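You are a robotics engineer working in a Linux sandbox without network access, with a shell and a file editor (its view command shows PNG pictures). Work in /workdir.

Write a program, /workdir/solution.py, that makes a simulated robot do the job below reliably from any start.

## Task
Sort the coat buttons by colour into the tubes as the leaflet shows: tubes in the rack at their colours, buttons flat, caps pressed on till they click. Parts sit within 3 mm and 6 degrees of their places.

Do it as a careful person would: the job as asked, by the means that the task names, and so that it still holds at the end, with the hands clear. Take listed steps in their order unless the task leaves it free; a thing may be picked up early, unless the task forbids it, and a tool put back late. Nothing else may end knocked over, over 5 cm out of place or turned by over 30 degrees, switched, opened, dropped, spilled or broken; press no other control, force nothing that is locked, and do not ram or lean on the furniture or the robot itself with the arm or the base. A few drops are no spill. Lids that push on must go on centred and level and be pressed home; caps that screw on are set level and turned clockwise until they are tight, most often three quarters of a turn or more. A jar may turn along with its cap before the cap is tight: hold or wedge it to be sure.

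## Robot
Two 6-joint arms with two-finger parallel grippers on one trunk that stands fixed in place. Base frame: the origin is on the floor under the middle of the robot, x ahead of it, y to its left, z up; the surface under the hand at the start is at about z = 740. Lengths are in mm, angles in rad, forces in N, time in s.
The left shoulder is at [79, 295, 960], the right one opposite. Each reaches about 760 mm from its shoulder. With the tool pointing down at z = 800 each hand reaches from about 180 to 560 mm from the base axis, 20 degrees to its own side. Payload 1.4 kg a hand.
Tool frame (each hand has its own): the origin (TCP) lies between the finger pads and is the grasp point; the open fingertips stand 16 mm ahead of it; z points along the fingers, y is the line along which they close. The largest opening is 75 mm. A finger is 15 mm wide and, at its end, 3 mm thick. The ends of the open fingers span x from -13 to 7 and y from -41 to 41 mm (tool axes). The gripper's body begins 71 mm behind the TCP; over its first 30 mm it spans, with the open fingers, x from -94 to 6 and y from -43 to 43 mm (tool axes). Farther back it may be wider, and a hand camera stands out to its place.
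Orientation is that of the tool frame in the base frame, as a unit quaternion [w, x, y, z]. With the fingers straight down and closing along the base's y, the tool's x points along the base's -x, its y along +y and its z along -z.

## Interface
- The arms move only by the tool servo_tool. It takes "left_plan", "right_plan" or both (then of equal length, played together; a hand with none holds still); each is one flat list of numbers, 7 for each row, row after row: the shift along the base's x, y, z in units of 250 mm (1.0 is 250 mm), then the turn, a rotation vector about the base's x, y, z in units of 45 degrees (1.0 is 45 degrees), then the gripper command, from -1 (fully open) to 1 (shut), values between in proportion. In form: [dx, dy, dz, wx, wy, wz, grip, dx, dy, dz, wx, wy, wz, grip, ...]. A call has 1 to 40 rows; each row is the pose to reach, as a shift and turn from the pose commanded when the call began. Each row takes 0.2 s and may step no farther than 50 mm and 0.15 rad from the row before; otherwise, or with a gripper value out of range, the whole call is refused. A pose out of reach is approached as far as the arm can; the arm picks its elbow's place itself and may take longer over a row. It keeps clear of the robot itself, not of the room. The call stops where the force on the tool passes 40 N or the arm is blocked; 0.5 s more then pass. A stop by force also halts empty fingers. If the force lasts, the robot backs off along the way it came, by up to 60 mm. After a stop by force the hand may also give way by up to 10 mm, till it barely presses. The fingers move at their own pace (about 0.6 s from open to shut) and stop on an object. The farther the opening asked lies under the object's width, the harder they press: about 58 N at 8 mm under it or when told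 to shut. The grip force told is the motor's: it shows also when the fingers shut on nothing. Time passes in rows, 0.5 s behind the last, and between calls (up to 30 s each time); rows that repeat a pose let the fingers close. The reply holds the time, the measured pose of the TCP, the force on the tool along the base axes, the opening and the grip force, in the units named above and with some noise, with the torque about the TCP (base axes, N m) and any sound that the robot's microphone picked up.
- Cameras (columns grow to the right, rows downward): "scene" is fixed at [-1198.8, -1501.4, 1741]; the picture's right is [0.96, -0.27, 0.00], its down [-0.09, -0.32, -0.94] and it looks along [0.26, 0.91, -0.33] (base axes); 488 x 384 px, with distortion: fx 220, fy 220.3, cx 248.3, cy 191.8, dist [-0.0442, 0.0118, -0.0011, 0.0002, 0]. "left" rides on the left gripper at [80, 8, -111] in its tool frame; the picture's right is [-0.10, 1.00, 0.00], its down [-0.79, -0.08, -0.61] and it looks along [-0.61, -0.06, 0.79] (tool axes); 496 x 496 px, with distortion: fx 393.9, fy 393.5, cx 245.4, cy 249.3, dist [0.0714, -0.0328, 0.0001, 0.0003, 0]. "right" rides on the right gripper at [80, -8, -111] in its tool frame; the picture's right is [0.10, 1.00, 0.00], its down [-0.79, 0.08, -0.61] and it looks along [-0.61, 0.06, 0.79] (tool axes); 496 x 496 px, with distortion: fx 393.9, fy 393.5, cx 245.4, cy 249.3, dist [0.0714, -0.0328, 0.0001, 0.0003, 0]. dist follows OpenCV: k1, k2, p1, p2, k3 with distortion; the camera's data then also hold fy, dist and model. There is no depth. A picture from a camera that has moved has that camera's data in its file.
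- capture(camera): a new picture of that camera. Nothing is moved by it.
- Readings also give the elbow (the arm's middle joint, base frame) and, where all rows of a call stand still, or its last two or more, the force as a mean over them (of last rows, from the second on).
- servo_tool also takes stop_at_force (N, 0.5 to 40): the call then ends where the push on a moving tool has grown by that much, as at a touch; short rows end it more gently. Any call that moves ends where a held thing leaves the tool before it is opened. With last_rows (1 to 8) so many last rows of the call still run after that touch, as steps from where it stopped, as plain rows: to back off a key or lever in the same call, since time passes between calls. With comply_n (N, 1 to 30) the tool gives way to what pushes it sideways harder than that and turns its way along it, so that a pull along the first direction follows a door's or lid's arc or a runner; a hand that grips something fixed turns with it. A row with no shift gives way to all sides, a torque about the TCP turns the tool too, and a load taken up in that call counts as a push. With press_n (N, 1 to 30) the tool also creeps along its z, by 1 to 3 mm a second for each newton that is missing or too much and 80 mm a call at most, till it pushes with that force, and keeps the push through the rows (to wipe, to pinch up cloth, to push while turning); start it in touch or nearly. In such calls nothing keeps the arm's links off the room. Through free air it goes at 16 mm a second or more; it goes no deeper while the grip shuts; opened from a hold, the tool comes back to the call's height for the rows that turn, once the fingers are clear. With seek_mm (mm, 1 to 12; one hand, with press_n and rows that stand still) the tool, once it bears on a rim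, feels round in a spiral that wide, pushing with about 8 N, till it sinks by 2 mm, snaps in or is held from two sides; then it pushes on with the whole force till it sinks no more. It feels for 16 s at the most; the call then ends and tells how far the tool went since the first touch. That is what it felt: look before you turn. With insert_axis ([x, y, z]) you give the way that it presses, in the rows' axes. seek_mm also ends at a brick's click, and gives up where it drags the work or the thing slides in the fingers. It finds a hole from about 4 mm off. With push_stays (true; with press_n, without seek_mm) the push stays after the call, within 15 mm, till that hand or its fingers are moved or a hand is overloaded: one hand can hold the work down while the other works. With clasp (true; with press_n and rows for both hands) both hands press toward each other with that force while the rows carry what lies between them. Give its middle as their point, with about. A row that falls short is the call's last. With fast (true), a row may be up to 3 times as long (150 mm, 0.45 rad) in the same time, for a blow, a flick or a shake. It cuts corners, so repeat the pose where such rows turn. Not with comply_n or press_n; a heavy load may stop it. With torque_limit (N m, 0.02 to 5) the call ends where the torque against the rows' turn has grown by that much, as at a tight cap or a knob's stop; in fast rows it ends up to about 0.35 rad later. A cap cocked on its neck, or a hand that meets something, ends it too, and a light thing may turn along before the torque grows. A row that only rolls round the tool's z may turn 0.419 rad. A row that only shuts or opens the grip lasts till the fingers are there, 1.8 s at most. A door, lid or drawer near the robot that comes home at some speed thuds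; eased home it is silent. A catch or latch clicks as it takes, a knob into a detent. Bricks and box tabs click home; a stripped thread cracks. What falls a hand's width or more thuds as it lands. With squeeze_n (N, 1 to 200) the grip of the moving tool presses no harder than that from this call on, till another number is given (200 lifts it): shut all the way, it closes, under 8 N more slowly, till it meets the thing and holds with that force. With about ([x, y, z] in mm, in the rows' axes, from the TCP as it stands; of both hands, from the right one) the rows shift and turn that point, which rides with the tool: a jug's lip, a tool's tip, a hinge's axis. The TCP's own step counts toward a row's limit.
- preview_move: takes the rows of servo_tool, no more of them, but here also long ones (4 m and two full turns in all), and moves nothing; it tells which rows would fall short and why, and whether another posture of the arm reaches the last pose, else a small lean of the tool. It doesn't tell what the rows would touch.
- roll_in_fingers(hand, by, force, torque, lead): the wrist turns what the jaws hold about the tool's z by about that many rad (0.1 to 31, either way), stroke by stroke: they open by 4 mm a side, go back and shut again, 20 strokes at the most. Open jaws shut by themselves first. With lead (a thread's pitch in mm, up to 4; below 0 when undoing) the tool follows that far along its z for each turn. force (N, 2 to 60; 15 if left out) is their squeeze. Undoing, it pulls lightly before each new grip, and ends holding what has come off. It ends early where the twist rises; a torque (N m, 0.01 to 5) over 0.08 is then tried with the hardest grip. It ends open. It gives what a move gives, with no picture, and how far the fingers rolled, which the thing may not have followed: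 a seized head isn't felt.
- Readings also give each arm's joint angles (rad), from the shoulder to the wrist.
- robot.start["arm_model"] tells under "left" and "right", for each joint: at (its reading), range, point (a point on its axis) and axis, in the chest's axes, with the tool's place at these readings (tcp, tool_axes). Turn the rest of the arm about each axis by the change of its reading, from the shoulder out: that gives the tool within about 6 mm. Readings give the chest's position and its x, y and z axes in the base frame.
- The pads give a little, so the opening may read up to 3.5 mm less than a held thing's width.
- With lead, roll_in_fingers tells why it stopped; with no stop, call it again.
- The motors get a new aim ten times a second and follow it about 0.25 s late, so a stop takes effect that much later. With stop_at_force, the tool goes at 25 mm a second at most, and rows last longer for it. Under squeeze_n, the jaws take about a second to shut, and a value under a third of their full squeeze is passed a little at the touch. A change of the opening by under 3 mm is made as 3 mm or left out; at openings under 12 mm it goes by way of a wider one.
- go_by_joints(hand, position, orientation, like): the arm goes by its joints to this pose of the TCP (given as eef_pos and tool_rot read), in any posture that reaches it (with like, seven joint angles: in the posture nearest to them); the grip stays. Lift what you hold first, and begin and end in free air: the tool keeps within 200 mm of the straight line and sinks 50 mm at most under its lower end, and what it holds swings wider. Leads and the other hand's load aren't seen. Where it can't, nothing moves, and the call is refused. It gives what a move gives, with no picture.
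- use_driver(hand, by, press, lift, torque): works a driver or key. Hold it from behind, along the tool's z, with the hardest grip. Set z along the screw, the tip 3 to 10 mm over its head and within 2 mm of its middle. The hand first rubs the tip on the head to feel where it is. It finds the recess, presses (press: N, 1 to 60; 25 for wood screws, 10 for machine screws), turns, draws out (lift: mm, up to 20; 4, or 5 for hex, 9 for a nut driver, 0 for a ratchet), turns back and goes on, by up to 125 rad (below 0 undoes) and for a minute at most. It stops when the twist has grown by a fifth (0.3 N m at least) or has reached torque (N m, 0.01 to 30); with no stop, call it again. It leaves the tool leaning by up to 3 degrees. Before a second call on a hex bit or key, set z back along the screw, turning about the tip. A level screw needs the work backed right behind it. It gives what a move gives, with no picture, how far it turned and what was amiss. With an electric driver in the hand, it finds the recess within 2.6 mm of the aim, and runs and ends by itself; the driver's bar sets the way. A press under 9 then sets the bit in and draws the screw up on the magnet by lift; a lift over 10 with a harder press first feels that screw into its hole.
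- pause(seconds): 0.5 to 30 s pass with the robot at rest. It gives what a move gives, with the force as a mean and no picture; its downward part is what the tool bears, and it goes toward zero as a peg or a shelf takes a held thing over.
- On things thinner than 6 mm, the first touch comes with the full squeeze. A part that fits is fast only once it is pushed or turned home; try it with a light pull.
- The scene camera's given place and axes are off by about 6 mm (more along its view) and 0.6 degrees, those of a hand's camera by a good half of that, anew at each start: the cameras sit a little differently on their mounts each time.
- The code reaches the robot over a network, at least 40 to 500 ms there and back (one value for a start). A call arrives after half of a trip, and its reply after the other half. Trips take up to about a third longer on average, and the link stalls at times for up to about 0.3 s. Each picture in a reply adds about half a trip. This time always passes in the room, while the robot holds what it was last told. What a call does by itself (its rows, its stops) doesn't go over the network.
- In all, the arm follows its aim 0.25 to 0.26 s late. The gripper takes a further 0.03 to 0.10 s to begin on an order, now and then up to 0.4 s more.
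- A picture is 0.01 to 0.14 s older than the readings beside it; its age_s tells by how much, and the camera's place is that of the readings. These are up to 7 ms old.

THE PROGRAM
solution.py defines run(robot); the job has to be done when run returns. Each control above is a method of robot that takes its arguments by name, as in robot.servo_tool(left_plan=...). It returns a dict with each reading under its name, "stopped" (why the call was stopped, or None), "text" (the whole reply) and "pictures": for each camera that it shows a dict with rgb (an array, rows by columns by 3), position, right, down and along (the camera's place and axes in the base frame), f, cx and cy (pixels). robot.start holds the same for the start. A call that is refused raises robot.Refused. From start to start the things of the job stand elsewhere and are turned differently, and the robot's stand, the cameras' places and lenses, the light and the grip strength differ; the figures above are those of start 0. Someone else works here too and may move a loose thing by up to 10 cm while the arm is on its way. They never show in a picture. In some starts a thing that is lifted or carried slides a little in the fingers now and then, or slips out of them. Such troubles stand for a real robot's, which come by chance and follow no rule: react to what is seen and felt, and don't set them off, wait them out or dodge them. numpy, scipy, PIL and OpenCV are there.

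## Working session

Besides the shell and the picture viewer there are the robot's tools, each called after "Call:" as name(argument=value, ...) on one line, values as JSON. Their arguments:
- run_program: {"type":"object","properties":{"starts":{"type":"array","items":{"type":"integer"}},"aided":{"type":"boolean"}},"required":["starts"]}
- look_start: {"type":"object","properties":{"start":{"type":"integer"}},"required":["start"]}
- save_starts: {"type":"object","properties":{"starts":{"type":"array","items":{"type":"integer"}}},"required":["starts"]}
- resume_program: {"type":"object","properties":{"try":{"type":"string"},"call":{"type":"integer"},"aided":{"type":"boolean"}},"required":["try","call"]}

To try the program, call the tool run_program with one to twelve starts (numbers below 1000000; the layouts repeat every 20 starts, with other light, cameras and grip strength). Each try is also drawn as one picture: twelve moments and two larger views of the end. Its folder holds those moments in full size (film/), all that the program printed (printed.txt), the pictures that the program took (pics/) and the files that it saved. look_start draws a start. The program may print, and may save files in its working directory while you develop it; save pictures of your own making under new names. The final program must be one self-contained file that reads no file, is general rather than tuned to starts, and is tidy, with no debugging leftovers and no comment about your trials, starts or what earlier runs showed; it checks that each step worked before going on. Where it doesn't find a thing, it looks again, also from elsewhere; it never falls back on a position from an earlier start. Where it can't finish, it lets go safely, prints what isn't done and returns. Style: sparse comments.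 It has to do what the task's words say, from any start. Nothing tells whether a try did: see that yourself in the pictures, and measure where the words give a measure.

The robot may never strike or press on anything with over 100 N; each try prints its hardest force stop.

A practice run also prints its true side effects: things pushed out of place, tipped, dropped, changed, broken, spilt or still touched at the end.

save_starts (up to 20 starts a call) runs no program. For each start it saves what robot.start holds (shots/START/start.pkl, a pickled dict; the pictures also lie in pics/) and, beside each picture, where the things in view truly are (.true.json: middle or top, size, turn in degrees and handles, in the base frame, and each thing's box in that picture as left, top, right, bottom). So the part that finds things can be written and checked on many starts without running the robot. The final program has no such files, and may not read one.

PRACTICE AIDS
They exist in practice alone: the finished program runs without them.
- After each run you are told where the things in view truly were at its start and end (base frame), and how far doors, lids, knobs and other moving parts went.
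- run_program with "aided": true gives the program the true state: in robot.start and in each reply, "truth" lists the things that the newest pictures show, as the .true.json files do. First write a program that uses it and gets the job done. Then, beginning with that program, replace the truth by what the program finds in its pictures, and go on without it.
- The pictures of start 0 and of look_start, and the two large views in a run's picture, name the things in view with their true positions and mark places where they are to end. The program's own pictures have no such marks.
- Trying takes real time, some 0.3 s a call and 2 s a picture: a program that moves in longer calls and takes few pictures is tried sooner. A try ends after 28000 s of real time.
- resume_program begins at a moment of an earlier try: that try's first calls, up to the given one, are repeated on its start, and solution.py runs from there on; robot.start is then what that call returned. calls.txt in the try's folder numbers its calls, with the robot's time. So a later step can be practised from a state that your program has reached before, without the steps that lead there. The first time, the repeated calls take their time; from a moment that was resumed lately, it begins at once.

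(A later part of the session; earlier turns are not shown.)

```bash
cd /workdir && cat src/c_parts.py src/d_hand.py
```

```text
class Kind:
    """A round part. Arcs are (radius, height, from, to), in degrees from the side that faces the eye."""

    def __init__(self, name, profile, rings, least, arcs, paint, grip_height, squeeze, solid=True):
        self.name, self.profile, self.solid = name, np.array(profile, float), solid
        self.radius, self.height = self.profile.max(0)
        self.rings, self.least, self.arcs, self.paint = rings, least, arcs, paint
        self.grip_height, self.squeeze = grip_height, squeeze

    @staticmethod
    def sweep(arcs, eye):
        facing = np.arctan2(eye[1], eye[0])
        return [circle(r, z, facing + np.radians(np.arange(a, b, 5.0) + 2.5)) for r, z, a, b in arcs]

    def edges(self, eye):
        pieces = self.sweep(self.arcs, eye)
        if self.solid:
            angles = np.radians(np.arange(0, 360, 4.0))
            r, z = self.profile.T
            toward = eye[0] * np.cos(angles) + eye[1] * np.sin(angles)
            k = ((r - toward[:, None]) / np.maximum(eye[2] - z, 1)).argmax(1)
            pieces.append(circle(r[k], z[k], angles))
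        return joined(pieces)

    def hull(self, t, R):
        return joined([circle(r, z, np.arange(24) * np.pi / 12) for r, z in self.profile])[0] @ R.T + t


BUTTON = Kind("button", [(13, 0), (14, 1), (14, 4), (13.5, 5.3), (12.5, 6)], rings=[(13.8, 3)], least=0.72,
              arcs=[], paint=[(8, 5, 0, 360), (12, 5.5, 0, 360), (14, 3.5, -60, 60)], grip_height=2.8, squeeze=30)
TUBE = Kind("tube", [(17.75, 0), (17.75, 38)], rings=[(17.5, 38), (15, 38), (17.75, 17.5), (17.5, 1)], least=0.36,
            arcs=[(17.75, 38, 70, 290), (14.8, 38, 0, 360), (17.85, 14.5, -70, 70), (17.85, 20.5, -70, 70)],
            paint=[(17.85, 17.5, -50, 50)], grip_height=24, squeeze=15, solid=False)
CAP = Kind("cap", [(21.5, 0), (21.5, 12.8), (19.4, 15)], rings=[(21.3, 13), (21.3, 4)], least=0.68,
           arcs=[(21.5, 12.8, -70, 70), (19.4, 15, -80, 80)],
           paint=[(10, 15, 0, 360), (20.4, 14, -90, 90), (21.5, 9, -60, 60)], grip_height=5, squeeze=20)


def ring_scores(view, origin, size, rings, base):
    """For each place of a millimetre grid, how well round edges (radius, height) show about it: 0 to 1."""
    total = 0
    for radius, z in rings:
        image, valid = view.top_down(origin, size, 1.0, base + z)
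        image = cv2.GaussianBlur(np.sqrt(image + 5), (0, 0), 0.6)
        gx, gy = (cv2.Sobel(image, cv2.CV_32F, *d, scale=1 / 8) for d in ((1, 0), (0, 1)))
        c, s = (gx * gx - gy * gy).sum(2), 2 * (gx * gy).sum(2)
        gain = cv2.erode(np.uint8(valid), np.ones((5, 5))) / (np.hypot(c, s) + 0.03)
        x, y = np.meshgrid(*[np.arange(-int(radius) - 4, int(radius) + 5.0)] * 2)
        ring = np.exp(-(np.hypot(x, y) - radius) ** 2)
        for field, wave in ((c, np.cos), (s, np.sin)):
            kernel = ring / ring.sum() * wave(2 * np.arctan2(y, x))
            total = total + cv2.filter2D(np.float32(field * gain), -1, kernel, borderType=cv2.BORDER_CONSTANT)
    return total / len(rings)


class Part:
    """A part with the middle of its foot at t and its axes R."""

    def __init__(self, kind, colour, t, R=np.eye(3)):
        self.kind, self.colour, self.t, self.R = kind, colour, t, R

    def __str__(self):
        return f"{self.colour} {self.kind.name}"


def tint_of(view, kind, t, R=np.eye(3)):
    """Hue in degrees and saturation where the part's colour shows best; gloss whitens the rest."""
    uv = view.project(joined(kind.sweep(kind.paint, (view.p - t) @ R))[0] @ R.T + t)
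    paint = sample(view.image, uv)[sample(view.free, uv) > 0] + 3
    if len(paint) < 8:
        return 0.0, 0.0
    saturation = 1 - paint.min(1) / paint.max(1)
    best = np.median(paint[saturation >= np.percentile(saturation, 70)], 0)
    return tuple(cv2.cvtColor(np.float32([[best]]), cv2.COLOR_RGB2HSV)[0, 0, :2])


def colour_of(view, kind, t, R=np.eye(3)):
    hue, saturation = tint_of(view, kind, t, R)
    if 205 < hue < 260 and saturation > 0.3:
        return "blue"
    if hue > 305 and saturation > 0.25:
        return "pink"
    if 15 < hue < 85 and saturation > 0.07:
        return "yellow" if saturation > 0.47 else "cream"
    return None


def find_parts(view, kind, middle, reach, base=TRAY_Z, height_error=2.0):
    """Parts of one kind that stand upright about this place, the clearest first."""
    origin = np.asarray(middle[:2]) - reach - 30
    scores = ring_scores(view, origin, (2 * reach + 61,) * 2, kind.rings, base)
    peaks = np.argwhere((scores == cv2.dilate(scores, np.ones((25, 25)))) & (scores > kind.least))
    parts = []
    for j, i in sorted(peaks, key=lambda at: -scores[tuple(at)]):
        fit = Fit(view, kind.edges, np.r_[origin + (i, j), base], np.eye(3),
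                  spread(3, 3, height_error, 0.005, 0.005, 0.001), start=2.5)
        colour = colour_of(view, kind, fit.t)
        dbg('cand', kind=kind.name, score=scores[j, i], share=fit.share, seen=fit.seen, t=fit.t, tint=tint_of(view, kind, fit.t), colour=colour, dist=norm(view.p - fit.t))  #dbg
        if colour and fit.seen > 0.6 and fit.share > (0.4 if kind.solid else 0.65):
            parts.append(Part(kind, colour, fit.t))
    return parts


class Calibration:
    """Kalman filter over both arms' errors and the rack's place."""

    # joint zeros, joint gains, sag, base play, tool shift, camera turn, stand tilt and height
    SIGMA = np.array([0.04] * 6 + [0.006] * 6 + [0.002, 0.002, 0.01, 0.015] + [0.0008]
                     + [1.5] * 3 + [0.006] * 3 + [0.002, 0.002, 2.0])
    N = len(SIGMA)

    def __init__(self):
        self.x = np.zeros(2 * self.N + 3)
        self.x[[16, 16 + self.N]] = 0.0026
        self.P = spread(*self.SIGMA, *self.SIGMA, 1, 1, 1)

    def errors(self, hand, x=None):
        return (self.x if x is None else x)[hand.index * self.N:(hand.index + 1) * self.N]

    def rack(self, x=None):
        x = self.x if x is None else x
        return np.array([x[-3], x[-2], RACK_Z]), rot(UP * x[-1])

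    def forget_rack(self, t, yaw):
        self.x[-3:] = t[0], t[1], yaw
        self.P[-3:], self.P[:, -3:] = 0, 0
        self.P[-3:, -3:] = spread(40, 40, 0.15)

    def predict(self, hand, view):
        """Where the rack should appear in this view's frame, and how that depends on the state."""
        def apparent(x):
            p, R = hand.camera(view.q, view.play, self.errors(hand, x))
            t, Q = self.rack(x)
            back = view.R @ R.T
            return view.p + back @ (t - p), back @ Q

        t, R = apparent(self.x)
        H = np.zeros((6, len(self.x)))
        for i in [*range(hand.index * self.N, (hand.index + 1) * self.N), -3, -2, -1]:
            x = self.x.copy()
            x[i] += 1e-4
            t1, R1 = apparent(x)
            H[:, i] = np.r_[t1 - t, rotvec(R1 @ R.T)] / 1e-4
        return t, R, H

    def update(self, hand, view, fit):
        self.P[-3:, -3:] += spread(0.1, 0.1, 0.0005)
        noise = np.linalg.inv(fit.info + np.linalg.inv(spread(50, 50, 50, 0.3, 0.3, 0.3)))
        noise += spread(0.5, 0.5, 0.4, 0.004, 0.004, 0.003)
        before = self.x.copy()
        for _ in range(2):
            t, R, H = self.predict(hand, view)
            surprise = np.r_[fit.t - t, rotvec(fit.R @ R.T)] + H @ (self.x - before)
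            gain = self.P @ H.T @ np.linalg.inv(H @ self.P @ H.T + noise)
            self.x = before + gain @ surprise
        self.P = self.P - gain @ H @ self.P
        self.P = (self.P + self.P.T) / 2


class Hand:
    """One arm. Poses given to it and told by it are the true ones, as far as the calibration knows."""

    MIDDLE = np.array([0, 0.6, 1.2, 1.1, 1.57, 0])
    PLAY = 0.0026
    SLACK = np.array([1.6, 6, 5, 4, 2.4, 2.8]) / 1000  # a joint moves only once its aim leads by more
    WEIGHT = np.array([1, 1, 0.6, 30, 30, 30])
    DAMPING = spread(40, 40, 40, 20, 20, 10)

    def __init__(self, robot, name, calibration):
        start = robot.start
        self.robot, self.name, self.calibration = robot, name, calibration
        self.index, self.side = (0, 1) if name == "left" else (1, -1)
        self.chain = Chain(start["arm_model"][name], np.array(start["chest position"], float))
        self.q = self.q_aim = self.q_goal = self.chain.rest
        self.play = 0.0  # where the base joint stands in its play, -1 to 1
        self.grip = -1.0
        self.white = np.ones(3)
        p, R = self.chain.tcp, self.chain.tool
        self.aim = p, R
        eye, axes = self.told_camera(start["pictures"][name])
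        self.told_mount = (eye - p) @ R, R.T @ axes
        self.mount_shift, self.mount_shifts = np.zeros(3), []
        self.calibrated = self.parked = False
        self.held = None  # a part, placed in the tool frame
        self.read(start)

    @staticmethod
    def told_camera(picture):
        axes = np.array([picture["right"], picture["down"], picture["along"]], float).T
        return np.array(picture["position"], float), Rotation.from_matrix(axes).as_matrix()

    def forward(self, q, play=0.0, e=None):
        e = self.calibration.errors(self) if e is None else e
        levers = self.chain.forward(q)[2][2, 1:5] / np.array([60, 100, 200, 200])
        dq = e[:6] + e[6:12] * (q - self.MIDDLE) - np.r_[-e[16] * play, e[12:16] * levers, 0]
        p, R, J = self.chain.forward(q + dq)
        tilt = rot([e[23], e[24], 0])
        return self.chain.shoulder + tilt @ (p + R @ e[17:20] - self.chain.shoulder) + UP * e[25], tilt @ R, J

    def camera(self, q, play, e=None):
        e = self.calibration.errors(self) if e is None else e
        p, R, _ = self.forward(q, play, e)
        eye, axes = self.told_mount
        turn = rot(e[20:23])
        return p + R @ (TIP + turn @ (eye + self.mount_shift - TIP)), R @ turn @ axes

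    def pose(self):
        return self.forward(self.q, self.play)[:2]

    def solve(self, p, R, q=None):
        return self.chain.inverse(p, R, self.q if q is None else q, self.forward)

    def bearing(self, p):
        return np.arctan2(*(p - self.chain.shoulder)[1::-1])

    def reaches(self, p, R, elbow=0.5):
        guess = self.MIDDLE + np.r_[-self.side * self.bearing(p), np.zeros(5)]
        q = self.solve(p, R, guess)
        low, high = self.chain.limits.T
        return q is not None and q[2] > elbow and (q > low + 0.08).all() and (q < high - 0.08).all()

    def note(self, p, R):
        q = self.chain.inverse(p, R, self.q)
        q = self.joints if q is None else q
        self.play = float(np.clip(self.play - (q[0] - self.q[0]) / self.PLAY, -1, 1))
        self.q = q

    def read(self, reply):
        self.reply = reply
        self.joints = np.array(reply[self.name + "_joint angles"])[Chain.JOINTS]
        w, x, y, z = reply[self.name + "_tool_rot"]
        self.note(np.array(reply[self.name + "_eef_pos"], float), Rotation.from_quat([x, y, z, w]).as_matrix())
        self.width = reply[self.name + "_width"]
        self.force = np.array(reply[self.name + "_contact_force"], float)

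    def send(self, aims, **options):
        """Play aims, given as readings, one a row; tells why the call was stopped, or None."""
        for first in range(0, len(aims), 40):
            p0, R0 = self.aim
            plan = [float(v) for p, R in aims[first:first + 40]
                    for v in (*(p - p0) / 250, *rotvec(R @ R0.T) / (np.pi / 4), self.grip)]
            self.read(self.robot.servo_tool(**{self.name + "_plan": plan}, **options))
            self.aim = aims[first:first + 40][-1]
            if self.reply["stopped"]:
                self.q_aim = self.q_goal = self.q
                self.aim = self.chain.forward(self.q)[:2]
                return self.reply["stopped"]
        return None

    def drive(self, targets, stride=40.0, rest=0, **options):
        """Lead the joints' aims through these angles."""
        aims = []
        for q in targets:
            (p0, R0, _), (p1, R1, _) = self.chain.forward(self.q_aim), self.chain.forward(q)
            n = int(np.ceil(max(norm(p1 - p0) / stride, norm(rotvec(R1 @ R0.T)) * 360 / stride,
                                np.abs(q - self.q_aim).max() * 200 / stride, 0.1)))
            aims += [self.chain.forward(self.q_aim + k / n * (q - self.q_aim))[:2] for k in range(1, n + 1)]
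            self.q_aim = q
        return self.send(aims + aims[-1:] * rest, **options)

    def move(self, *waypoints, **options):
        """Go through free air by way of these poses, to within some millimetres."""
        targets = []
        for p1, R1 in waypoints:
            p0, R0, _ = self.forward(self.q_goal)
            turn = rotvec(R1 @ R0.T)
            n = int(norm(p1 - p0) / 75) + 1
            for k in np.arange(1, n + 1) / n:
                q = self.solve(p0 + k * (p1 - p0), rot(k * turn) @ R0, self.q_goal)
                if q is not None:
                    self.q_goal = q
                    targets.append(q)
            if q is None:
                self.q_goal = self.q_aim
                raise Trouble("a pose is out of reach")
        return self.drive(targets, **options)

    def step(self, p, R, **options):
        """A short move that also takes up what the joints' friction has left of the last one."""
        q = self.solve(p, R, self.q_goal)
        if q is None:
            raise Trouble("a pose is out of reach")
        p0, R0, _ = self.forward(self.q_goal)
        p1, R1, J = self.forward(self.q, self.play)
        J, miss = J * self.WEIGHT[:, None], np.r_[p0 - p1, rotvec(R0 @ R1.T)] * self.WEIGHT
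        change = q - self.q_goal + np.linalg.solve(J.T @ J + self.DAMPING, J.T @ miss)
        way = np.sign(change)
        slack = np.maximum(0, self.SLACK - way * (self.q_aim - self.joints))
        change += way * slack * np.minimum(1, np.linalg.norm(J, axis=0) * np.abs(change) / 1.5)
        self.q_goal = q
        return self.drive([self.q_aim + change], stride=8.0, **options)

    def settle(self, p, R, within=0.7, height=1.5, tries=10):
        """Step until the readings agree with the pose; tells whether they do."""
        for attempt in range(tries + 1):
            miss = p - self.pose()[0]
            if norm(miss[:2]) < within and abs(miss[2]) < height:
                return True
            if attempt == tries or self.step(p, R):
                return False

    def lead(self):
        """How far the aim lies beyond the tool."""
        return self.aim[0] - self.chain.forward(self.q)[0]

    def shift(self, by, **options):
        """Move the aim, whatever the tool does."""
        q = self.chain.inverse(self.aim[0] + by, self.aim[1], self.q_aim)
        if q is None:
            raise Trouble("a pose is out of reach")
        self.q_goal = self.q_goal + q - self.q_aim
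        return self.drive([q], stride=8.0, **options)

    def relax(self):
        """Take the aim back to the tool, so that it presses no more."""
        self.q_goal = self.q
        return self.drive([self.q], stride=12.0)

    def set_jaws(self, width):
        self.grip = float(np.clip(1 - 2 * width / MAX_OPENING, -1, 1))

    def jaws(self, width, rows=3, **options):
        self.set_jaws(width)
        return self.send([self.aim] * rows, **options)

    def look(self):
        picture = self.robot.capture(camera=self.name)["pictures"][self.name]
        eye, axes = self.told_camera(picture)
        R = axes @ self.told_mount[1].T
        self.note(eye - R @ self.told_mount[0], R)
        view = View(picture, self.white)
        view.q, view.play = self.q, self.play
        self.place_view(view)
        p, R = view.tool
        margin = 3 if self.mount_shift.any() else 16
        view.free = view.without([hull @ R.T + p for hull in finger_hulls(self.width)], margin)
        dbg('view', hand=self, view=view)  #dbg
        return view

    def place_view(self, view):
        view.p, view.R = self.camera(view.q, view.play)
        view.tool = self.forward(view.q, view.play)[:2]

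    def find_fingertips(self, view):
        """Correct the camera's place on the gripper from where the open fingertips show."""
        p, R = view.tool
        tips, rows, targets = [], [], []
        for side in (1, -1):
            tip = p + R @ (TIP + [0, side * (self.width / 2 + 1.1), 0])
            guess = view.project(tip)
            outward = guess - view.project(tip - 10 * R[:, 2] + side * R[:, 1])
            pixel = fingertip_pixel(view, guess, outward / norm(outward))
            if pixel is None:
                return False
            ray = view.rays(pixel)[0]
            across = np.eye(3) - np.outer(ray, ray) / (ray @ ray)
            rows.append(across)
            targets.append(across @ (tip - view.p))
        shift, miss = np.linalg.lstsq(np.vstack(rows), np.concatenate(targets), rcond=None)[:2]
        if norm(shift) > 14 or miss[0] > 1.0:
            return False
        self.mount_shifts.append(self.mount_shift + shift @ R)
        self.mount_shift = np.median(self.mount_shifts, 0)
        self.place_view(view)
        return True

    def viewpoint(self, target, distance, pitch, swing=0.0, above=0.36):
        """The pose whose camera has the target at this distance, `above` rad over the picture's middle."""
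        eye, axes = self.told_mount
        R = attitude(self.bearing(target) + swing, pitch)
        ray = R @ axes @ np.array([0, -np.sin(above), np.cos(above)])
        return target - distance * ray - R @ eye, R
```

```bash
cd /workdir && cat src/e_job.py; cat dev/mk.sh dev/hook.py dev/lib.py dev/show.py dev/tr.py
```

```text
def grip_point(pitch):
    """Where a part's axis should cross the fingers' ends: nearer their low corner when they lean."""
    return np.array([1.5 + 3 * min(1, pitch / 0.35), 0, 16])


class Job:
    SURVEY = [(250, 300, 985, 0, 0), (310, 250, 1020, 0, 0.15), (300, 350, 1020, 0, 0.13), (410, 300, 1020, 0, 0.2),
              (235, 220, 985, -0.2, 0), (400, 190, 1020, -0.2, 0.2), (420, 390, 1000, 0, 0.2),
              (300, 110, 1000, -0.6, 0.1), (400, 70, 1000, -0.5, 0.2), (250, 430, 985, 0.4, 0)]

    def __init__(self, robot):
        self.calibration = Calibration()
        self.left, self.right = self.hands = [Hand(robot, name, self.calibration) for name in ("left", "right")]
        self.loose = []
        self.in_rack = {}  # colour: how many buttons its tube holds
        self.capped = set()

    # The rack

    def hole(self, colour, rack=None):
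        t, R = rack or self.calibration.rack()
        return t + R @ HOLES[colour] - UP * HOLE_DEPTH

    def see_rack(self, hand, view, widely=False):
        """Find the rack in this view and learn from it; gives its pose as this view has it, or None."""
        t, R, H = self.calibration.predict(hand, view)
        hidden = [CAP.hull(self.hole(c, (t, R)) + UP * z, R) for c in self.in_rack for z in (12, 25)]
        if hand.held:
            p, Q = view.tool
            hidden.append(hand.held.kind.hull(p + Q @ hand.held.t, Q @ hand.held.R))
        if widely:
            score, guess, yaw = search_rack(view)
            if score < 0.3:
                return None
            fit = fit_rack_widely(view, guess, yaw)
        else:
            prior = H @ self.calibration.P @ H.T + spread(1.5, 1.5, 1, 0.006, 0.006, 0.008)
            fit = Fit(view, rack_model, t, R, prior, start=10, free=view.without(hidden, 3))
        dbg('rack', count=fit.count, share=fit.share, dt=fit.t - t, dr=np.degrees(rotvec(fit.R @ R.T)))  #dbg
        if fit.count < 50 or fit.share < 0.75:
            return None
        if widely and not (self.calibration.P[-1, -1] < 0.5 and norm(fit.t - t) < 45 and not hand.calibrated):
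            self.calibration.forget_rack(fit.t, np.arctan2(fit.R[1, 0], fit.R[0, 0]))
        self.calibration.update(hand, view, fit)
        p, Q = view.p, view.R
        hand.place_view(view)
        return view.p + view.R @ Q.T @ (fit.t - p), view.R @ Q.T @ fit.R

    def view_from(self, hand, target, distance, pitch, swing=0.0):
        for more in np.arange(0, 0.7, 0.06):
            p, R = hand.viewpoint(target, distance, pitch + more, swing)
            if hand.reaches(p, R):
                self.travel(hand, p, R)
                return hand.look()
        return None

    def find_rack(self, hand):
        for x, y in ((335, 85), (270, 130), (400, 110), (300, 0)):
            self.travel(hand, np.array([x, hand.side * y, 1025.0]), attitude(-hand.side * 0.66, 0.19))
            view = hand.look()
            if not hand.calibrated:
                hand.white = table_white(view)
                view.image /= np.float32(hand.white / view.white)
                hand.find_fingertips(view)
            score, t, _ = search_rack(view)
            view = score > 0.2 and self.view_from(hand, t, 300, 0)
            if view and self.see_rack(hand, view, widely=True):
                return
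        raise Trouble("the rack is not to be seen")

    def calibrate(self, hand):
        self.find_rack(hand)
        for distance, pitch, swing in ((250, 0.5, 0), (240, 0.15, 0.7), (240, 0.15, -0.7), (190, 0.3, 0)):
            view = self.view_from(hand, self.calibration.rack()[0], distance, pitch, swing)
            if view:
                hand.find_fingertips(view)
                if not self.see_rack(hand, view):
                    self.find_rack(hand)
        hand.calibrated = True

    # Moving about

    def lowest(self, hand, p, R):
        """Height of the lowest point of the hand and its load in this pose."""
        tips = (p + R @ TIP)[2]
        return min(tips, (p + R @ hand.held.t)[2]) if hand.held else tips

    def travel(self, hand, p, R):
        """Go to a pose, crossing the table high enough to clear all that stands on it."""
        other = self.hands[1 - hand.index]
        if not other.parked:
            self.park(other)
        hand.parked = False
        here = hand.forward(hand.q_goal)[:2]
        way = []
        if norm((p - here[0])[:2]) > 30:
            for a, A in (here, (p, R)):
                if self.lowest(hand, a, A) < CARRY_Z - 1:
                    way.append((a + UP * (CARRY_Z - self.lowest(hand, a, A)), A))
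        stopped = hand.move(*way, (p, R), rest=1)
        if stopped:
            raise Trouble(f"the {hand.name} arm was stopped: {stopped}")

    def park(self, hand):
        hand.parked = True
        p, R = hand.pose()
        rise = max(0, CARRY_Z + 10 - self.lowest(hand, p, R))
        hand.move((p + UP * rise, R), (np.array([250.0, hand.side * 330, 980]), attitude(0, 0)))

    # Loose parts

    def survey(self, hand, kinds, enough):
        """Look over one side of the table; a part counts once it is seen at one place from two viewpoints."""
        self.loose = [part for part in self.loose if part.kind not in kinds]
        sightings = []
        for x, y, z, heading, pitch in self.SURVEY:
            self.travel(hand, np.array([x, hand.side * y, z], float), attitude(hand.side * heading, pitch))
            view = hand.look()
            middle = view.p + rot(UP * hand.side * heading) @ [240, 0, 0]
            found = [part for kind in kinds for part in find_parts(view, kind, middle, 230)]
            for part in found:
                twin = any(old.kind is part.kind and old.colour == part.colour and norm(old.t - part.t) < 7
                           for old in sightings)
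                known = any(norm((old.t - part.t)[:2]) < 20 for old in self.loose)
                if twin and not known and not self.is_in_rack(part.t):
                    self.loose.append(part)
            sightings += found
            if enough():
                break
        dbg('print', text='loose ' + ', '.join(f'{p} {p.t[:2].round()}' for p in self.loose if p.kind in kinds))  #dbg

    def is_in_rack(self, t):
        origin, R = self.calibration.rack()
        return (np.abs((t - origin) @ R)[:2] < np.array(RACK_HALF) + 5).all()

    def among_loose(self, kind, colour=None):
        return [part for part in self.loose if part.kind is kind and colour in (None, part.colour)]

    def to_do(self, kind):
        if kind is BUTTON:
            return sum(BUTTON_COUNT.values()) - sum(self.in_rack.values())
        return len(COLOURS) - len(self.in_rack if kind is TUBE else self.capped)

    def locate(self, kind, colour):
        kinds = (BUTTON,) if kind is BUTTON else (TUBE, CAP)
        for hand in self.hands[::1 if kind is BUTTON else -1]:
            if not self.among_loose(kind, colour):
                self.survey(hand, kinds, lambda: all(len(self.among_loose(k)) >= self.to_do(k) for k in kinds))
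        if not self.among_loose(kind, colour):
            raise Trouble(f"no loose {colour} {kind.name} is to be seen")
        return self.among_loose(kind, colour)[0]

    # Taking a part

    def grip_pose(self, kind, t, heading, pitch):
        R = attitude(heading, pitch)
        return t + UP * kind.grip_height - R @ grip_point(pitch), R

    def heading_for(self, hand, kind, t, pitch, elbow, others=()):
        """A heading in which the hand reaches a part at t, and above it, with the fingers clear of others."""
        for swing in (0, 0.3, -0.3, 0.6, -0.6, 0.9, -0.9, 1.3, -1.3):
            heading = hand.bearing(t) + swing
            p, R = self.grip_pose(kind, t, heading, pitch)
            fingers = [t + side * (kind.radius + 8) * R[:, 1] for side in (1, -1)]
            if (all(norm((f - o.t)[:2]) > o.kind.radius + 8 for f in fingers for o in others)
                    and hand.reaches(p, R, elbow) and hand.reaches(p + UP * (CARRY_Z + 15 - t[2]), R, 0.35)):
                return heading
        return None

    def plan(self, part, goal):
        """The hand and the least pitch with which a part can be both taken and set down level."""
        others = [o for o in self.loose if o is not part]
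        plans = []
        for hand in self.hands:
            for pitch in np.arange(0, 0.9, 0.04):
                elbow = 1.0 - pitch * 0.7
                p, R = self.grip_pose(part.kind, goal, hand.bearing(goal), pitch)
                if hand.reaches(p, R, elbow) and hand.reaches(p + UP * (CARRY_Z + 15 - goal[2]), R, 0.35):
                    heading = self.heading_for(hand, part.kind, part.t, pitch, elbow, others)
                    if heading is not None:
                        plans.append((pitch, hand, heading))
                        break
        if not plans:
            raise Trouble(f"the {part} is out of reach")
        return min(plans, key=lambda plan: plan[0])

    def see_again(self, hand, part, base, height_error=2.0, reach=25):
        found = [p for p in find_parts(hand.look(), part.kind, part.t, reach, base, height_error)
                 if norm((p.t - part.t)[:2]) < reach]
        if not found or found[0].colour != part.colour:
            self.loose.remove(part)
            raise Trouble(f"the {part} is not where it was")
        dbg('print', text=f'  see {part} {found[0].t - part.t} z {found[0].t[2]:.1f}')  #dbg
        part.t = found[0].t

    def feel_down(self, hand, depth=10.0):
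        """Lower the aim until the hand rests on something; tells whether it does."""
        for _ in range(6):
            before = hand.pose()[0][2]
            hand.shift(-UP * depth / 2)
            dbg('print', text=f'    feel {hand.pose()[0][2] - before:.1f} F {hand.force}')  #dbg
            if before - hand.pose()[0][2] < 0.6 and hand.lead()[2] < -depth:
                return True
        return False

    def pick(self, part, goal):
        kind = part.kind
        pitch, hand, heading = self.plan(part, goal)
        dbg('print', text=f'pick {part} {hand.name} pitch {np.degrees(pitch):.0f} swing {heading - hand.bearing(part.t):.1f}')  #dbg
        p, R = self.grip_pose(kind, part.t, heading, pitch)
        hand.set_jaws(2 * kind.radius + 16)
        self.travel(hand, p + UP * ((775 if kind is BUTTON else 802) - (p + R @ TIP)[2]), R)
        self.see_again(hand, part, TRAY_Z, 3.0)
        p, R = self.grip_pose(kind, part.t, heading, pitch)
        if kind is CAP:
            hand.step(p + UP * 22, R)
            self.see_again(hand, part, part.t[2], 3.0)
            p, R = self.grip_pose(kind, part.t, heading, pitch)
        for above in (18, 9, 3):
            hand.step(p + UP * above, R)
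        if kind is BUTTON:
            hand.step(p, R)
            self.feel_down(hand)
            floor = self.lowest(hand, *hand.pose())
            dbg('print', text=f'  floor {floor:.1f}')  #dbg
            self.see_again(hand, part, floor, 0.3)
            p, R = self.grip_pose(kind, np.r_[part.t[:2], floor], heading, pitch)
            hand.relax()
            hand.settle(p, R, within=1.0, height=0.5, tries=15)
        else:
            hand.settle(p, R, within=1.0, height=1.5)
        hand.jaws(0, rows=6, squeeze_n=kind.squeeze)
        p1, R = hand.pose()
        dbg('print', text=f'  grip miss {(p1 - p) @ rot(UP * heading)} width {hand.width} F {hand.reply[hand.name + "_gripper_force"]}')  #dbg
        self.loose.remove(part)
        if not -4.5 < hand.width - 2 * kind.radius < 1.5:
            hand.jaws(2 * kind.radius + 16)
            raise Trouble(f"the {part} was missed")
        hand.held = Part(kind, part.colour, (part.t - p1) @ R * [1, 0, 1], R.T)
        return hand

    # Setting a part down

    def see_held(self, hand, view):
        held = hand.held
        p, R = view.tool
        prior = np.kron(np.eye(2), R) @ spread(1.5, 0.7, 1.0, 0.01, 0.03, 0.01) @ np.kron(np.eye(2), R).T
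        fit = Fit(view, held.kind.edges, p + R @ held.t, R @ held.R, prior, start=5)
        dbg('print', text=f'  held {(fit.t - p) @ R - held.t} tilt {np.degrees(fit.x[3:] @ R)} share {fit.share:.2f} seen {fit.seen:.2f}')  #dbg
        return (fit.t - p) @ R, R.T @ fit.R

    def see_tube(self, view, colour, rack, hand):
        p, Q = view.tool
        hidden = [hand.held.kind.hull(p + Q @ hand.held.t, Q @ hand.held.R)] if hand.held else []
        return Fit(view, TUBE.edges, self.hole(colour, rack), rack[1], spread(0.7, 0.7, 0.4, 0.01, 0.01, 0.001),
                   start=2.5, free=view.without(hidden, 2))

    def carry_pose(self, hand, t):
        up = hand.held.R[:, 2]
        R = attitude(hand.bearing(t), np.arctan2(-up[0], -up[2]))
        return t - R @ hand.held.t, R

    def aim(self, hand, colour, height, first=False):
        """Look at the load and at its place; gives the pose that has its foot this high over the hole's floor."""
        view = hand.look()
        rack = self.see_rack(hand, view)
        if rack is None:
            raise Trouble("the rack is not where it was")
        t, R = self.see_held(hand, view)
        if first:
            hand.held.t = t
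        target = self.hole(colour, rack)
        if hand.held.kind is not TUBE:
            fit = self.see_tube(view, colour, rack, hand)
            dbg('print', text=f'  tube {fit.x[:3] @ rot(UP * hand.bearing(target))} tilt {np.degrees(fit.x[3:5])} share {fit.share:.2f} seen {fit.seen:.2f}')  #dbg
            target = fit.t + fit.R[:, 2] * TUBE.height - UP * TUBE.height
        p, R = self.carry_pose(hand, target + UP * height)
        dbg('print', text=f'  aim off {(hand.pose()[0] - p) @ rot(UP * hand.bearing(target))}')  #dbg
        return p, R

    def bring(self, hand, colour, height):
        self.travel(hand, *self.carry_pose(hand, self.hole(colour) + UP * (CARRY_Z - RACK_Z + HOLE_DEPTH)))
        return self.aim(hand, colour, height, True)

    def let_go(self, hand):
        hand.jaws(2 * hand.held.kind.radius + 14, rows=3)
        hand.held = None
        hand.relax()

    def put_tube(self, colour):
        hand = self.pick(self.locate(TUBE, colour), self.hole(colour))
        p, R = self.bring(hand, colour, 0)
        for above in (35, 22):
            hand.step(p + UP * above, R)
        p, R = self.aim(hand, colour, 0)
        hand.settle(p + UP * 16, R, within=0.8, height=2.5)
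        for above in (11, 5, 0):
            hand.step(p + UP * above, R)
            dbg('print', text=f'    in {hand.pose()[0] - p}')  #dbg
        self.feel_down(hand, 7)
        dbg('print', text=f'  seated {hand.pose()[0] - p}')  #dbg
        self.let_go(hand)
        self.in_rack[colour] = 0
        hand.move((p + UP * 45, R))
        view = hand.look()
        rack = self.see_rack(hand, view)
        fit = self.see_tube(view, colour, rack, hand)
        dbg('print', text=f'  check {fit.x[:3]} tilt {np.degrees(fit.x[3:5])} share {fit.share:.2f}')  #dbg

    def put_button(self, colour):
        hand = self.pick(self.locate(BUTTON, colour), self.hole(colour) + UP * TUBE.height)
        p, R = self.bring(hand, colour, TUBE.height)
        for above in (12, 6):
            hand.step(p + UP * above, R)
        hand.settle(p + UP * 3, R, within=1.0)
        p, R = self.aim(hand, colour, TUBE.height)
        ok = hand.settle(p + UP * 1.5, R, within=0.4, height=1.0, tries=15)
        p, R = self.aim(hand, colour, TUBE.height)
        self.let_go(hand)
        dbg('print', text=f'  drop {ok} {hand.reply.get("sound")}')  #dbg
        self.in_rack[colour] += 1
        hand.move((p + UP * 30, R))
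        hand.look()
        dbg('truth', near=self.hole(colour))  #dbg

    def put_cap(self, colour):
        hand = self.pick(self.locate(CAP, colour), self.hole(colour) + UP * (TUBE.height - CAP_DEPTH))
        p, R = self.bring(hand, colour, TUBE.height)
        for above in (12, 6):
            hand.step(p + UP * above, R)
        p, R = self.aim(hand, colour, TUBE.height)
        hand.settle(p + UP * 2, R, within=0.6, height=1.0)
        for k in range(14):
            hand.shift(-UP * 4)
            dbg('print', text=f'    cap {(hand.pose()[0] - p) @ rot(UP * hand.bearing(p))} lead {hand.lead()[2]:.0f} F {hand.force @ rot(UP * hand.bearing(p))} {hand.reply["stopped"]} {[l for l in hand.reply["text"].split(chr(10)) if "ound" in l or "lick" in l]}')  #dbg
            if hand.reply["stopped"] or "click" in hand.reply["text"]:
                break
        hand.relax()
        self.let_go(hand)
        self.capped.add(colour)
        hand.move((p + UP * 30, R))
        hand.look()
        dbg('truth', near=self.hole(colour))  #dbg

    def run(self):
        for hand in self.hands:
            self.park(hand)
        for hand in self.hands:
            self.calibrate(hand)
        steps = ([(self.put_tube, c) for c in COLOURS] + [(self.put_button, c) for c in COLOURS for _ in range(BUTTON_COUNT[c])]
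                 + [(self.put_cap, c) for c in COLOURS])
        for step, colour in steps:
            for attempt in range(3):
                try:
                    step(colour)
                    break
                except Trouble as trouble:
                    print("TROUBLE", trouble)
                    if any(hand.held for hand in self.hands):
                        return
        for hand in self.hands:
            self.park(hand)


def run(robot):
    Job(robot).run()
#!/bin/bash
cd /workdir; cat src/a_geom.py src/b_view.py src/c_*.py src/d_hand.py src/e_job.py "$@" dev/hook.py > solution.py; python3 -m py_compile solution.py; date


import pickle as _pickle, os as _os
class _Rec:
    def __init__(s,robot):
        s._r=robot; s.start=robot.start; s.Refused=robot.Refused; s.log=[('start',{},robot.start)]; s.notes=[]; s.truth=robot.start.get('truth'); s.t=0; s.lines=[]; s.pics=0
    def __getattr__(s,name):
        f=getattr(s._r,name)
        def g(**kw):
            o=f(**kw); s.log.append((name,kw,o)); s.truth=o.get('truth',s.truth); s.t=o.get('t',s.t)
            if o.get('stopped'): s.lines.append(f'[{len(s.log)-1}] STOP {o["stopped"]}')
            for l in o['text'].split('\n'):
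                if 'sound' in l or 'click' in l or 'thud' in l: s.lines.append(f'[{len(s.log)-1}] HEARD {l}')
            return o
        return g
    def note(s,**kw): kw['call']=len(s.log)-1; s.notes.append(kw)
    def save(s):
        _pickle.dump((s.log,s.notes),open('log.pkl','wb')); open('dbg.txt','w').write('\n'.join(s.lines)+'\n')
def dbg(what,**kw):
    out=lambda t:REC.lines.append(f'[{len(REC.log)-1}] {t}')
    if what=='print': out(kw['text'])
    elif what=='view':
        h,v=kw['hand'],kw['view']
        REC.note(tag='view',p=v.p,R=v.R,tool=v.tool,hand=h.name,w=h.width,white=h.white,free=np.packbits(v.free),rack=h.calibration.rack(),q=v.q,play=v.play,
                 held=h.held and (h.held.kind.name,h.held.colour,h.held.t.copy(),h.held.R.copy()))
    elif what=='truth':
        out('  TRUTH '+'; '.join(f"{t['name'][:12]} {t['centre']} tilt {t['tilt']}" for t in (REC.truth or []) if norm(np.array(t['centre'])[:2]-kw['near'][:2])<32 and 'rack' not in t['name']))
    else:
        REC.note(tag=what,**kw)
        if what=='rack' and (kw['share']<.85 or norm(kw['dt'])>2.5): out(f"  rack n {kw['count']} share {kw['share']:.2f} dt {kw['dt']} dr {kw['dr']}")
_run=run; _print=print
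def print(*a):
    REC.lines.append(f'[{len(REC.log)-1}] PRINT '+' '.join(map(str,a))); _print(*a)
def run(robot):
    global REC
    REC=_Rec(robot); np.set_printoptions(suppress=True,precision=1,linewidth=200,floatmode='fixed')
    try: _run(REC)
    finally: REC.save()
import pickle,glob,sys,os
os.chdir('/workdir')
exec(''.join(open(f).read() for f in ['src/a_geom.py','src/b_view.py']+sorted(glob.glob('src/c_*.py'))+['src/d_hand.py','src/e_job.py']))
dbg=lambda *a,**k:None
np.set_printoptions(suppress=True,precision=2,linewidth=200)
def views(run):
    log,notes=pickle.load(open(f'runs/{run}/log.pkl','rb')); out=[]
    for n in notes:
        if 'free' not in n: continue
        o=log[n['call']][2]; v=View(o['pictures'][n['hand']],n['white']); v.p,v.R,v.tool,v.free=n['p'],n['R'],n['tool'],n['free']
        v.free=v.free if v.free.ndim==2 else np.unpackbits(v.free)[:496*496].reshape(496,496); v.call=n['call']; v.n=n; v.truth=o.get('truth'); v.tag=n['tag']; v.run=run; out.append(v)
    return out
def crop(v,pt,half,scale,marks=(),gain=1.0):
    c=v.project(pt) if len(pt)==3 else np.array(pt,float)
    M=np.array([[scale,0,(half-c[0])*scale],[0,scale,(half-c[1])*scale]],float); n=int(2*half*scale)
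    im=np.uint8(np.clip(cv2.warpAffine(v.rgb*gain,M,(n,n),flags=cv2.INTER_CUBIC),0,255))
    for uv,col in marks:
        for q in np.atleast_2d(uv)@M[:,:2].T+M[:,2]: cv2.circle(im,(int(round(q[0])),int(round(q[1]))),1,col,-1)
    return im[::-1,::-1].copy() if False else im
def sheet(ims,cols,out='dev/m0.png'):
    h=max(i.shape[0] for i in ims); w=max(i.shape[1] for i in ims)
    ims=[np.pad(i,((0,h-i.shape[0]),(0,w-i.shape[1]),(0,0))) for i in ims]+[np.zeros((h,w,3),np.uint8)]*(-len(ims)%cols)
    cv2.imwrite(out,np.vstack([np.hstack(ims[i:i+cols]) for i in range(0,len(ims),cols)])[...,::-1])
exec(open('dev/lib.py').read())
# show.py size cols run:call[:crop] ...
size,cols=int(sys.argv[1]),int(sys.argv[2]); ims=[]; C={}
for a in sys.argv[3:]:
    r,c,*k=a.split(':'); V=C.setdefault(r,None) or views(r); C[r]=V
    v=[v for v in V if v.call<=int(c)][-1]; im=np.uint8(v.rgb).copy()
    cs,_=cv2.findContours(v.free,cv2.RETR_LIST,cv2.CHAIN_APPROX_NONE); cv2.drawContours(im,cs,-1,(0,255,0),1)
    if k:
        u=v.project(v.tool[0]+v.tool[1]@[3,0,16]).astype(int); h=int(k[0]); im=np.pad(im,((h,h),(h,h),(0,0)))[u[1]:u[1]+2*h,u[0]:u[0]+2*h]
    im=cv2.resize(im,(size,size),interpolation=cv2.INTER_AREA if size<im.shape[0] else cv2.INTER_CUBIC); cv2.putText(im,f'{r[-7:]}:{v.call}',(3,14),0,.5,(255,0,0),1); ims.append(im)
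sheet(ims,cols)
exec(open('dev/jl.py').read().split("if __name__")[0])
out=joints(f'runs/{sys.argv[1]}/log.pkl',sys.argv[2]); h=sys.argv[2]
for a,b in zip(sys.argv[3::2],sys.argv[4::2]):
  for k in range(1,len(out)):
    i,n,q,qa,p,pa,o=out[k]
    jr=np.array(o[h+'_joint angles'])[Chain.JOINTS]
    if int(a)<=i<=int(b): print(i,n,'p',p,'lead',pa-p,'lagq',((qa-jr)*1e3).round().astype(int),'F',np.array(o[h+'_contact_force']),o[h+'_width'])
```

```bash
cd /workdir && ls runs runs/012_start8; cat runs/012_start8/dbg.txt | cut -c1-200 | tail -90
```

```text
runs:
002_start1
003_start0
004_start14
005_start14
005_start4
005_start7
006_start4
007_start4
008_start14
008_start4
009_start14
009_start4
010_start1
010_start14
010_start7
010_start9
011_start1
011_start14
011_start9
012_start7
012_start8

runs/012_start8:
calls.txt
dbg.txt
film
film.png
log.pkl
pics
printed.txt
solution.py
[410] loose cream button [298.0 286.0], cream button [330.0 227.0], cream button [391.0 343.0], yellow button [448.0 337.0], yellow button [390.0 226.0], pink button [355.0 287.0], pink button [442.0 
[410] pick pink button left pitch 0 swing 0.0
[412] PRINT TROUBLE the pink button is not where it was
[412] pick pink button left pitch 0 swing 0.0
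[414] PRINT TROUBLE the pink button is not where it was
[414] pick pink button left pitch 23 swing 0.0
[416] PRINT TROUBLE the pink button is not where it was
[416] pick pink button left pitch 0 swing 0.0
[418] PRINT TROUBLE the pink button is not where it was
[438] loose 
[459] loose 
[459] PRINT TROUBLE no loose pink button is to be seen
[480] loose cream button [326.0 226.0], blue button [264.0 233.0], pink button [354.0 287.0]
[480] pick pink button left pitch 0 swing 0.0
[481] STOP stopped in row 5 (left hand): the force on the tool passed its limit at 49 N (the readings are from after the stop); the commanded pose is now the measured one
[481] PRINT TROUBLE the left arm was stopped: stopped in row 5 (left hand): the force on the tool passed its limit at 49 N (the readings are from after the stop); the commanded pose is now the measure
[481] pick cream button left pitch 0 swing 0.0
[483]   see cream button [ -8.7 -14.8  -3.2] z 741.4
[488]     feel -0.4 F [-3.0  1.0  2.9]
[489]     feel -0.4 F [-3.5  0.7  8.7]
[490]     feel -0.4 F [-2.6  0.6 15.0]
[491]     feel -0.1 F [-2.5 -0.3 17.3]
[491]   floor 740.4
[492]   see cream button [ 0.2  0.4 -1.1] z 740.3
[509]   grip miss [ 6.1  0.1 -1.5] width 26.6 F 27.7
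[511]   held [0.8 0.0 0.2] tilt [ 0.0 -0.2  0.0] share 0.14 seen 0.80
[511]   tube [-0.9  0.2 -0.0] tilt [-0.5 -0.2] share 0.63 seen 0.80
[511]   aim off [ 9.2 10.1 17.4]
[521]   held [2.4 0.1 0.4] tilt [ 0.0 -0.1 -0.0] share 0.50 seen 0.87
[521]   tube [-0.9  0.0 -0.1] tilt [-0.4 -0.2] share 0.70 seen 0.55
[521]   aim off [-1.1  0.7  4.1]
[537]   held [ 1.0 -0.5  0.1] tilt [-0.0 -0.1  0.0] share 0.43 seen 0.82
[537]   tube [-0.6 -0.2 -0.1] tilt [-0.1 -0.1] share 0.44 seen 0.41
[537]   aim off [-2.1  1.5  2.1]
[539]   drop False None
[541]   TRUTH cream-banded [246.0, 20.0, 771.0] tilt 0; coat button [246.0, 21.0, 759.0] tilt 180
[551] loose yellow button [443.0 322.0], cream button [384.0 326.0], yellow button [383.0 211.0], pink button [352.0 271.0], pink button [435.0 211.0], cream button [293.0 270.0], pink button [270.0 3
[551] pick cream button left pitch 0 swing 0.0
[553]   see cream button [ 2.2 -2.2 -3.3] z 740.3
[558]     feel -0.4 F [-2.8  0.8  4.5]
[559]     feel -0.1 F [-3.9 -0.9  7.8]
[560]     feel -0.2 F [-3.2 -1.1 10.8]
[560]   floor 741.1
[561]   see cream button [-0.9  1.0  0.8] z 741.0
[572]   grip miss [4.4 0.6 1.8] width 26.6 F 29.0
[574]   held [-0.6 -0.2  0.3] tilt [ 0.0  0.9 -0.0] share 0.68 seen 0.79
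[574]   tube [-0.8  0.1 -0.1] tilt [-0.3  0.0] share 0.52 seen 0.81
[574]   aim off [10.2  7.8 18.1]
[582]   held [-0.3 -0.1  0.3] tilt [ 0.0  0.9 -0.0] share 0.79 seen 0.78
[582]   tube [-0.8  0.0 -0.1] tilt [-0.3 -0.2] share 0.60 seen 0.55
[582]   aim off [-0.3  0.1  2.6]
[585]   held [-0.3 -0.1  0.3] tilt [ 0.0  0.7 -0.0] share 0.79 seen 0.78
[585]   tube [-0.8 -0.0 -0.1] tilt [-0.3 -0.2] share 0.66 seen 0.46
[585]   aim off [-0.8  0.1  2.1]
[587]   drop True None
[589]   TRUTH cream-banded [247.0, 20.0, 771.0] tilt 0; coat button [247.0, 21.0, 765.0] tilt 0; coat button [246.0, 21.0, 759.0] tilt 180
[589] pick blue cap right pitch 9 swing 0.0
[592] PRINT TROUBLE the blue cap is not where it was
[600] loose pink cap [ 355.0 -262.0], blue cap [ 426.0 -250.0], cream cap [ 498.0 -236.0], yellow cap [ 570.0 -223.0]
[600] pick blue cap right pitch 9 swing 0.0
[602]   see blue cap [0.7 2.8 0.1] z 744.1
[604]   see blue cap [ 0.9  0.2 -1.6] z 742.5
[616]   grip miss [0.6 0.5 0.1] width 42.1 F 20.2
[618]   held [-0.3  0.2  0.7] tilt [ 0.2  0.3 -0.0] share 0.83 seen 0.81
[618]   tube [-0.4 -0.3  0.0] tilt [-0.0  0.1] share 0.98 seen 0.62
[618]   aim off [ 3.0 -1.8 25.1]
[621]   held [-0.4  0.1  0.5] tilt [ 0.1  0.0 -0.0] share 0.86 seen 0.81
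[621]   tube [-0.3 -0.3 -0.1] tilt [0.1 0.0] share 0.98 seen 0.33
[621]   aim off [0.0 1.1 4.9]
[632]     cap [-0.9 -1.3  1.8] lead 3 F [ 2.5 -0.5  0.0] None []
[633]     cap [ 0.9 -1.0  0.9] lead -0 F [ 1.1 -0.6  1.5] None []
[634]     cap [ 2.1 -0.9 -0.6] lead -2 F [ 3.1 -0.1  1.4] None []
[635]     cap [ 1.7 -0.8 -2.2] lead -5 F [1.5 0.9 0.9] None []
[636]     cap [ 1.7 -0.3 -4.3] lead -7 F [ 2.1 -0.6  1.5] None []
[637]     cap [ 2.2 -0.7 -7.6] lead -7 F [-0.7 -0.2  0.9] None []
[638]     cap [  1.7  -0.4 -10.2] lead -9 F [-0.7 -1.4  3.5] None []
[639]     cap [  1.9  -0.3 -10.5] lead -13 F [-0.8 -0.3  4.2] None []
[640]     cap [  2.1  -0.4 -10.7] lead -16 F [-3.9  0.8  6.0] None []
[641]     cap [  2.2  -0.5 -10.8] lead -20 F [ 2.0 -0.7  8.6] None []
[642]     cap [  2.1  -0.5 -11.1] lead -24 F [-0.2 -0.2  9.9] None []
[643]     cap [  2.1  -0.8 -11.1] lead -28 F [-0.8 -0.0  9.5] None []
[644]     cap [  2.5  -0.4 -11.2] lead -32 F [-1.1 -0.0 10.7] None []
[645]     cap [  2.3  -0.6 -11.5] lead -36 F [ 0.2 -0.8 12.1] None []
[650]   TRUTH blue-banded  [442.0, -15.0, 771.0] tilt 0; coat button [442.0, -14.0, 765.0] tilt 0; coat button [442.0, -14.0, 759.0] tilt 0; tube cap [442.0, -15.0, 789.0] tilt 0
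[650] pick yellow cap right pitch 11 swing 0.0
[652]   see yellow cap [1.8 3.6 2.2] z 745.0
[654]   see yellow cap [ 0.1 -0.3 -1.7] z 743.3
[658]   grip miss [-0.3 -0.0 -3.4] width 42.1 F 19.1
[660]   rack n 33 share 0.28 dt [ 0.4 -0.8 -0.2] dr [ 0.0  0.0 -0.0]
[660] PRINT TROUBLE the rack is not where it was
```

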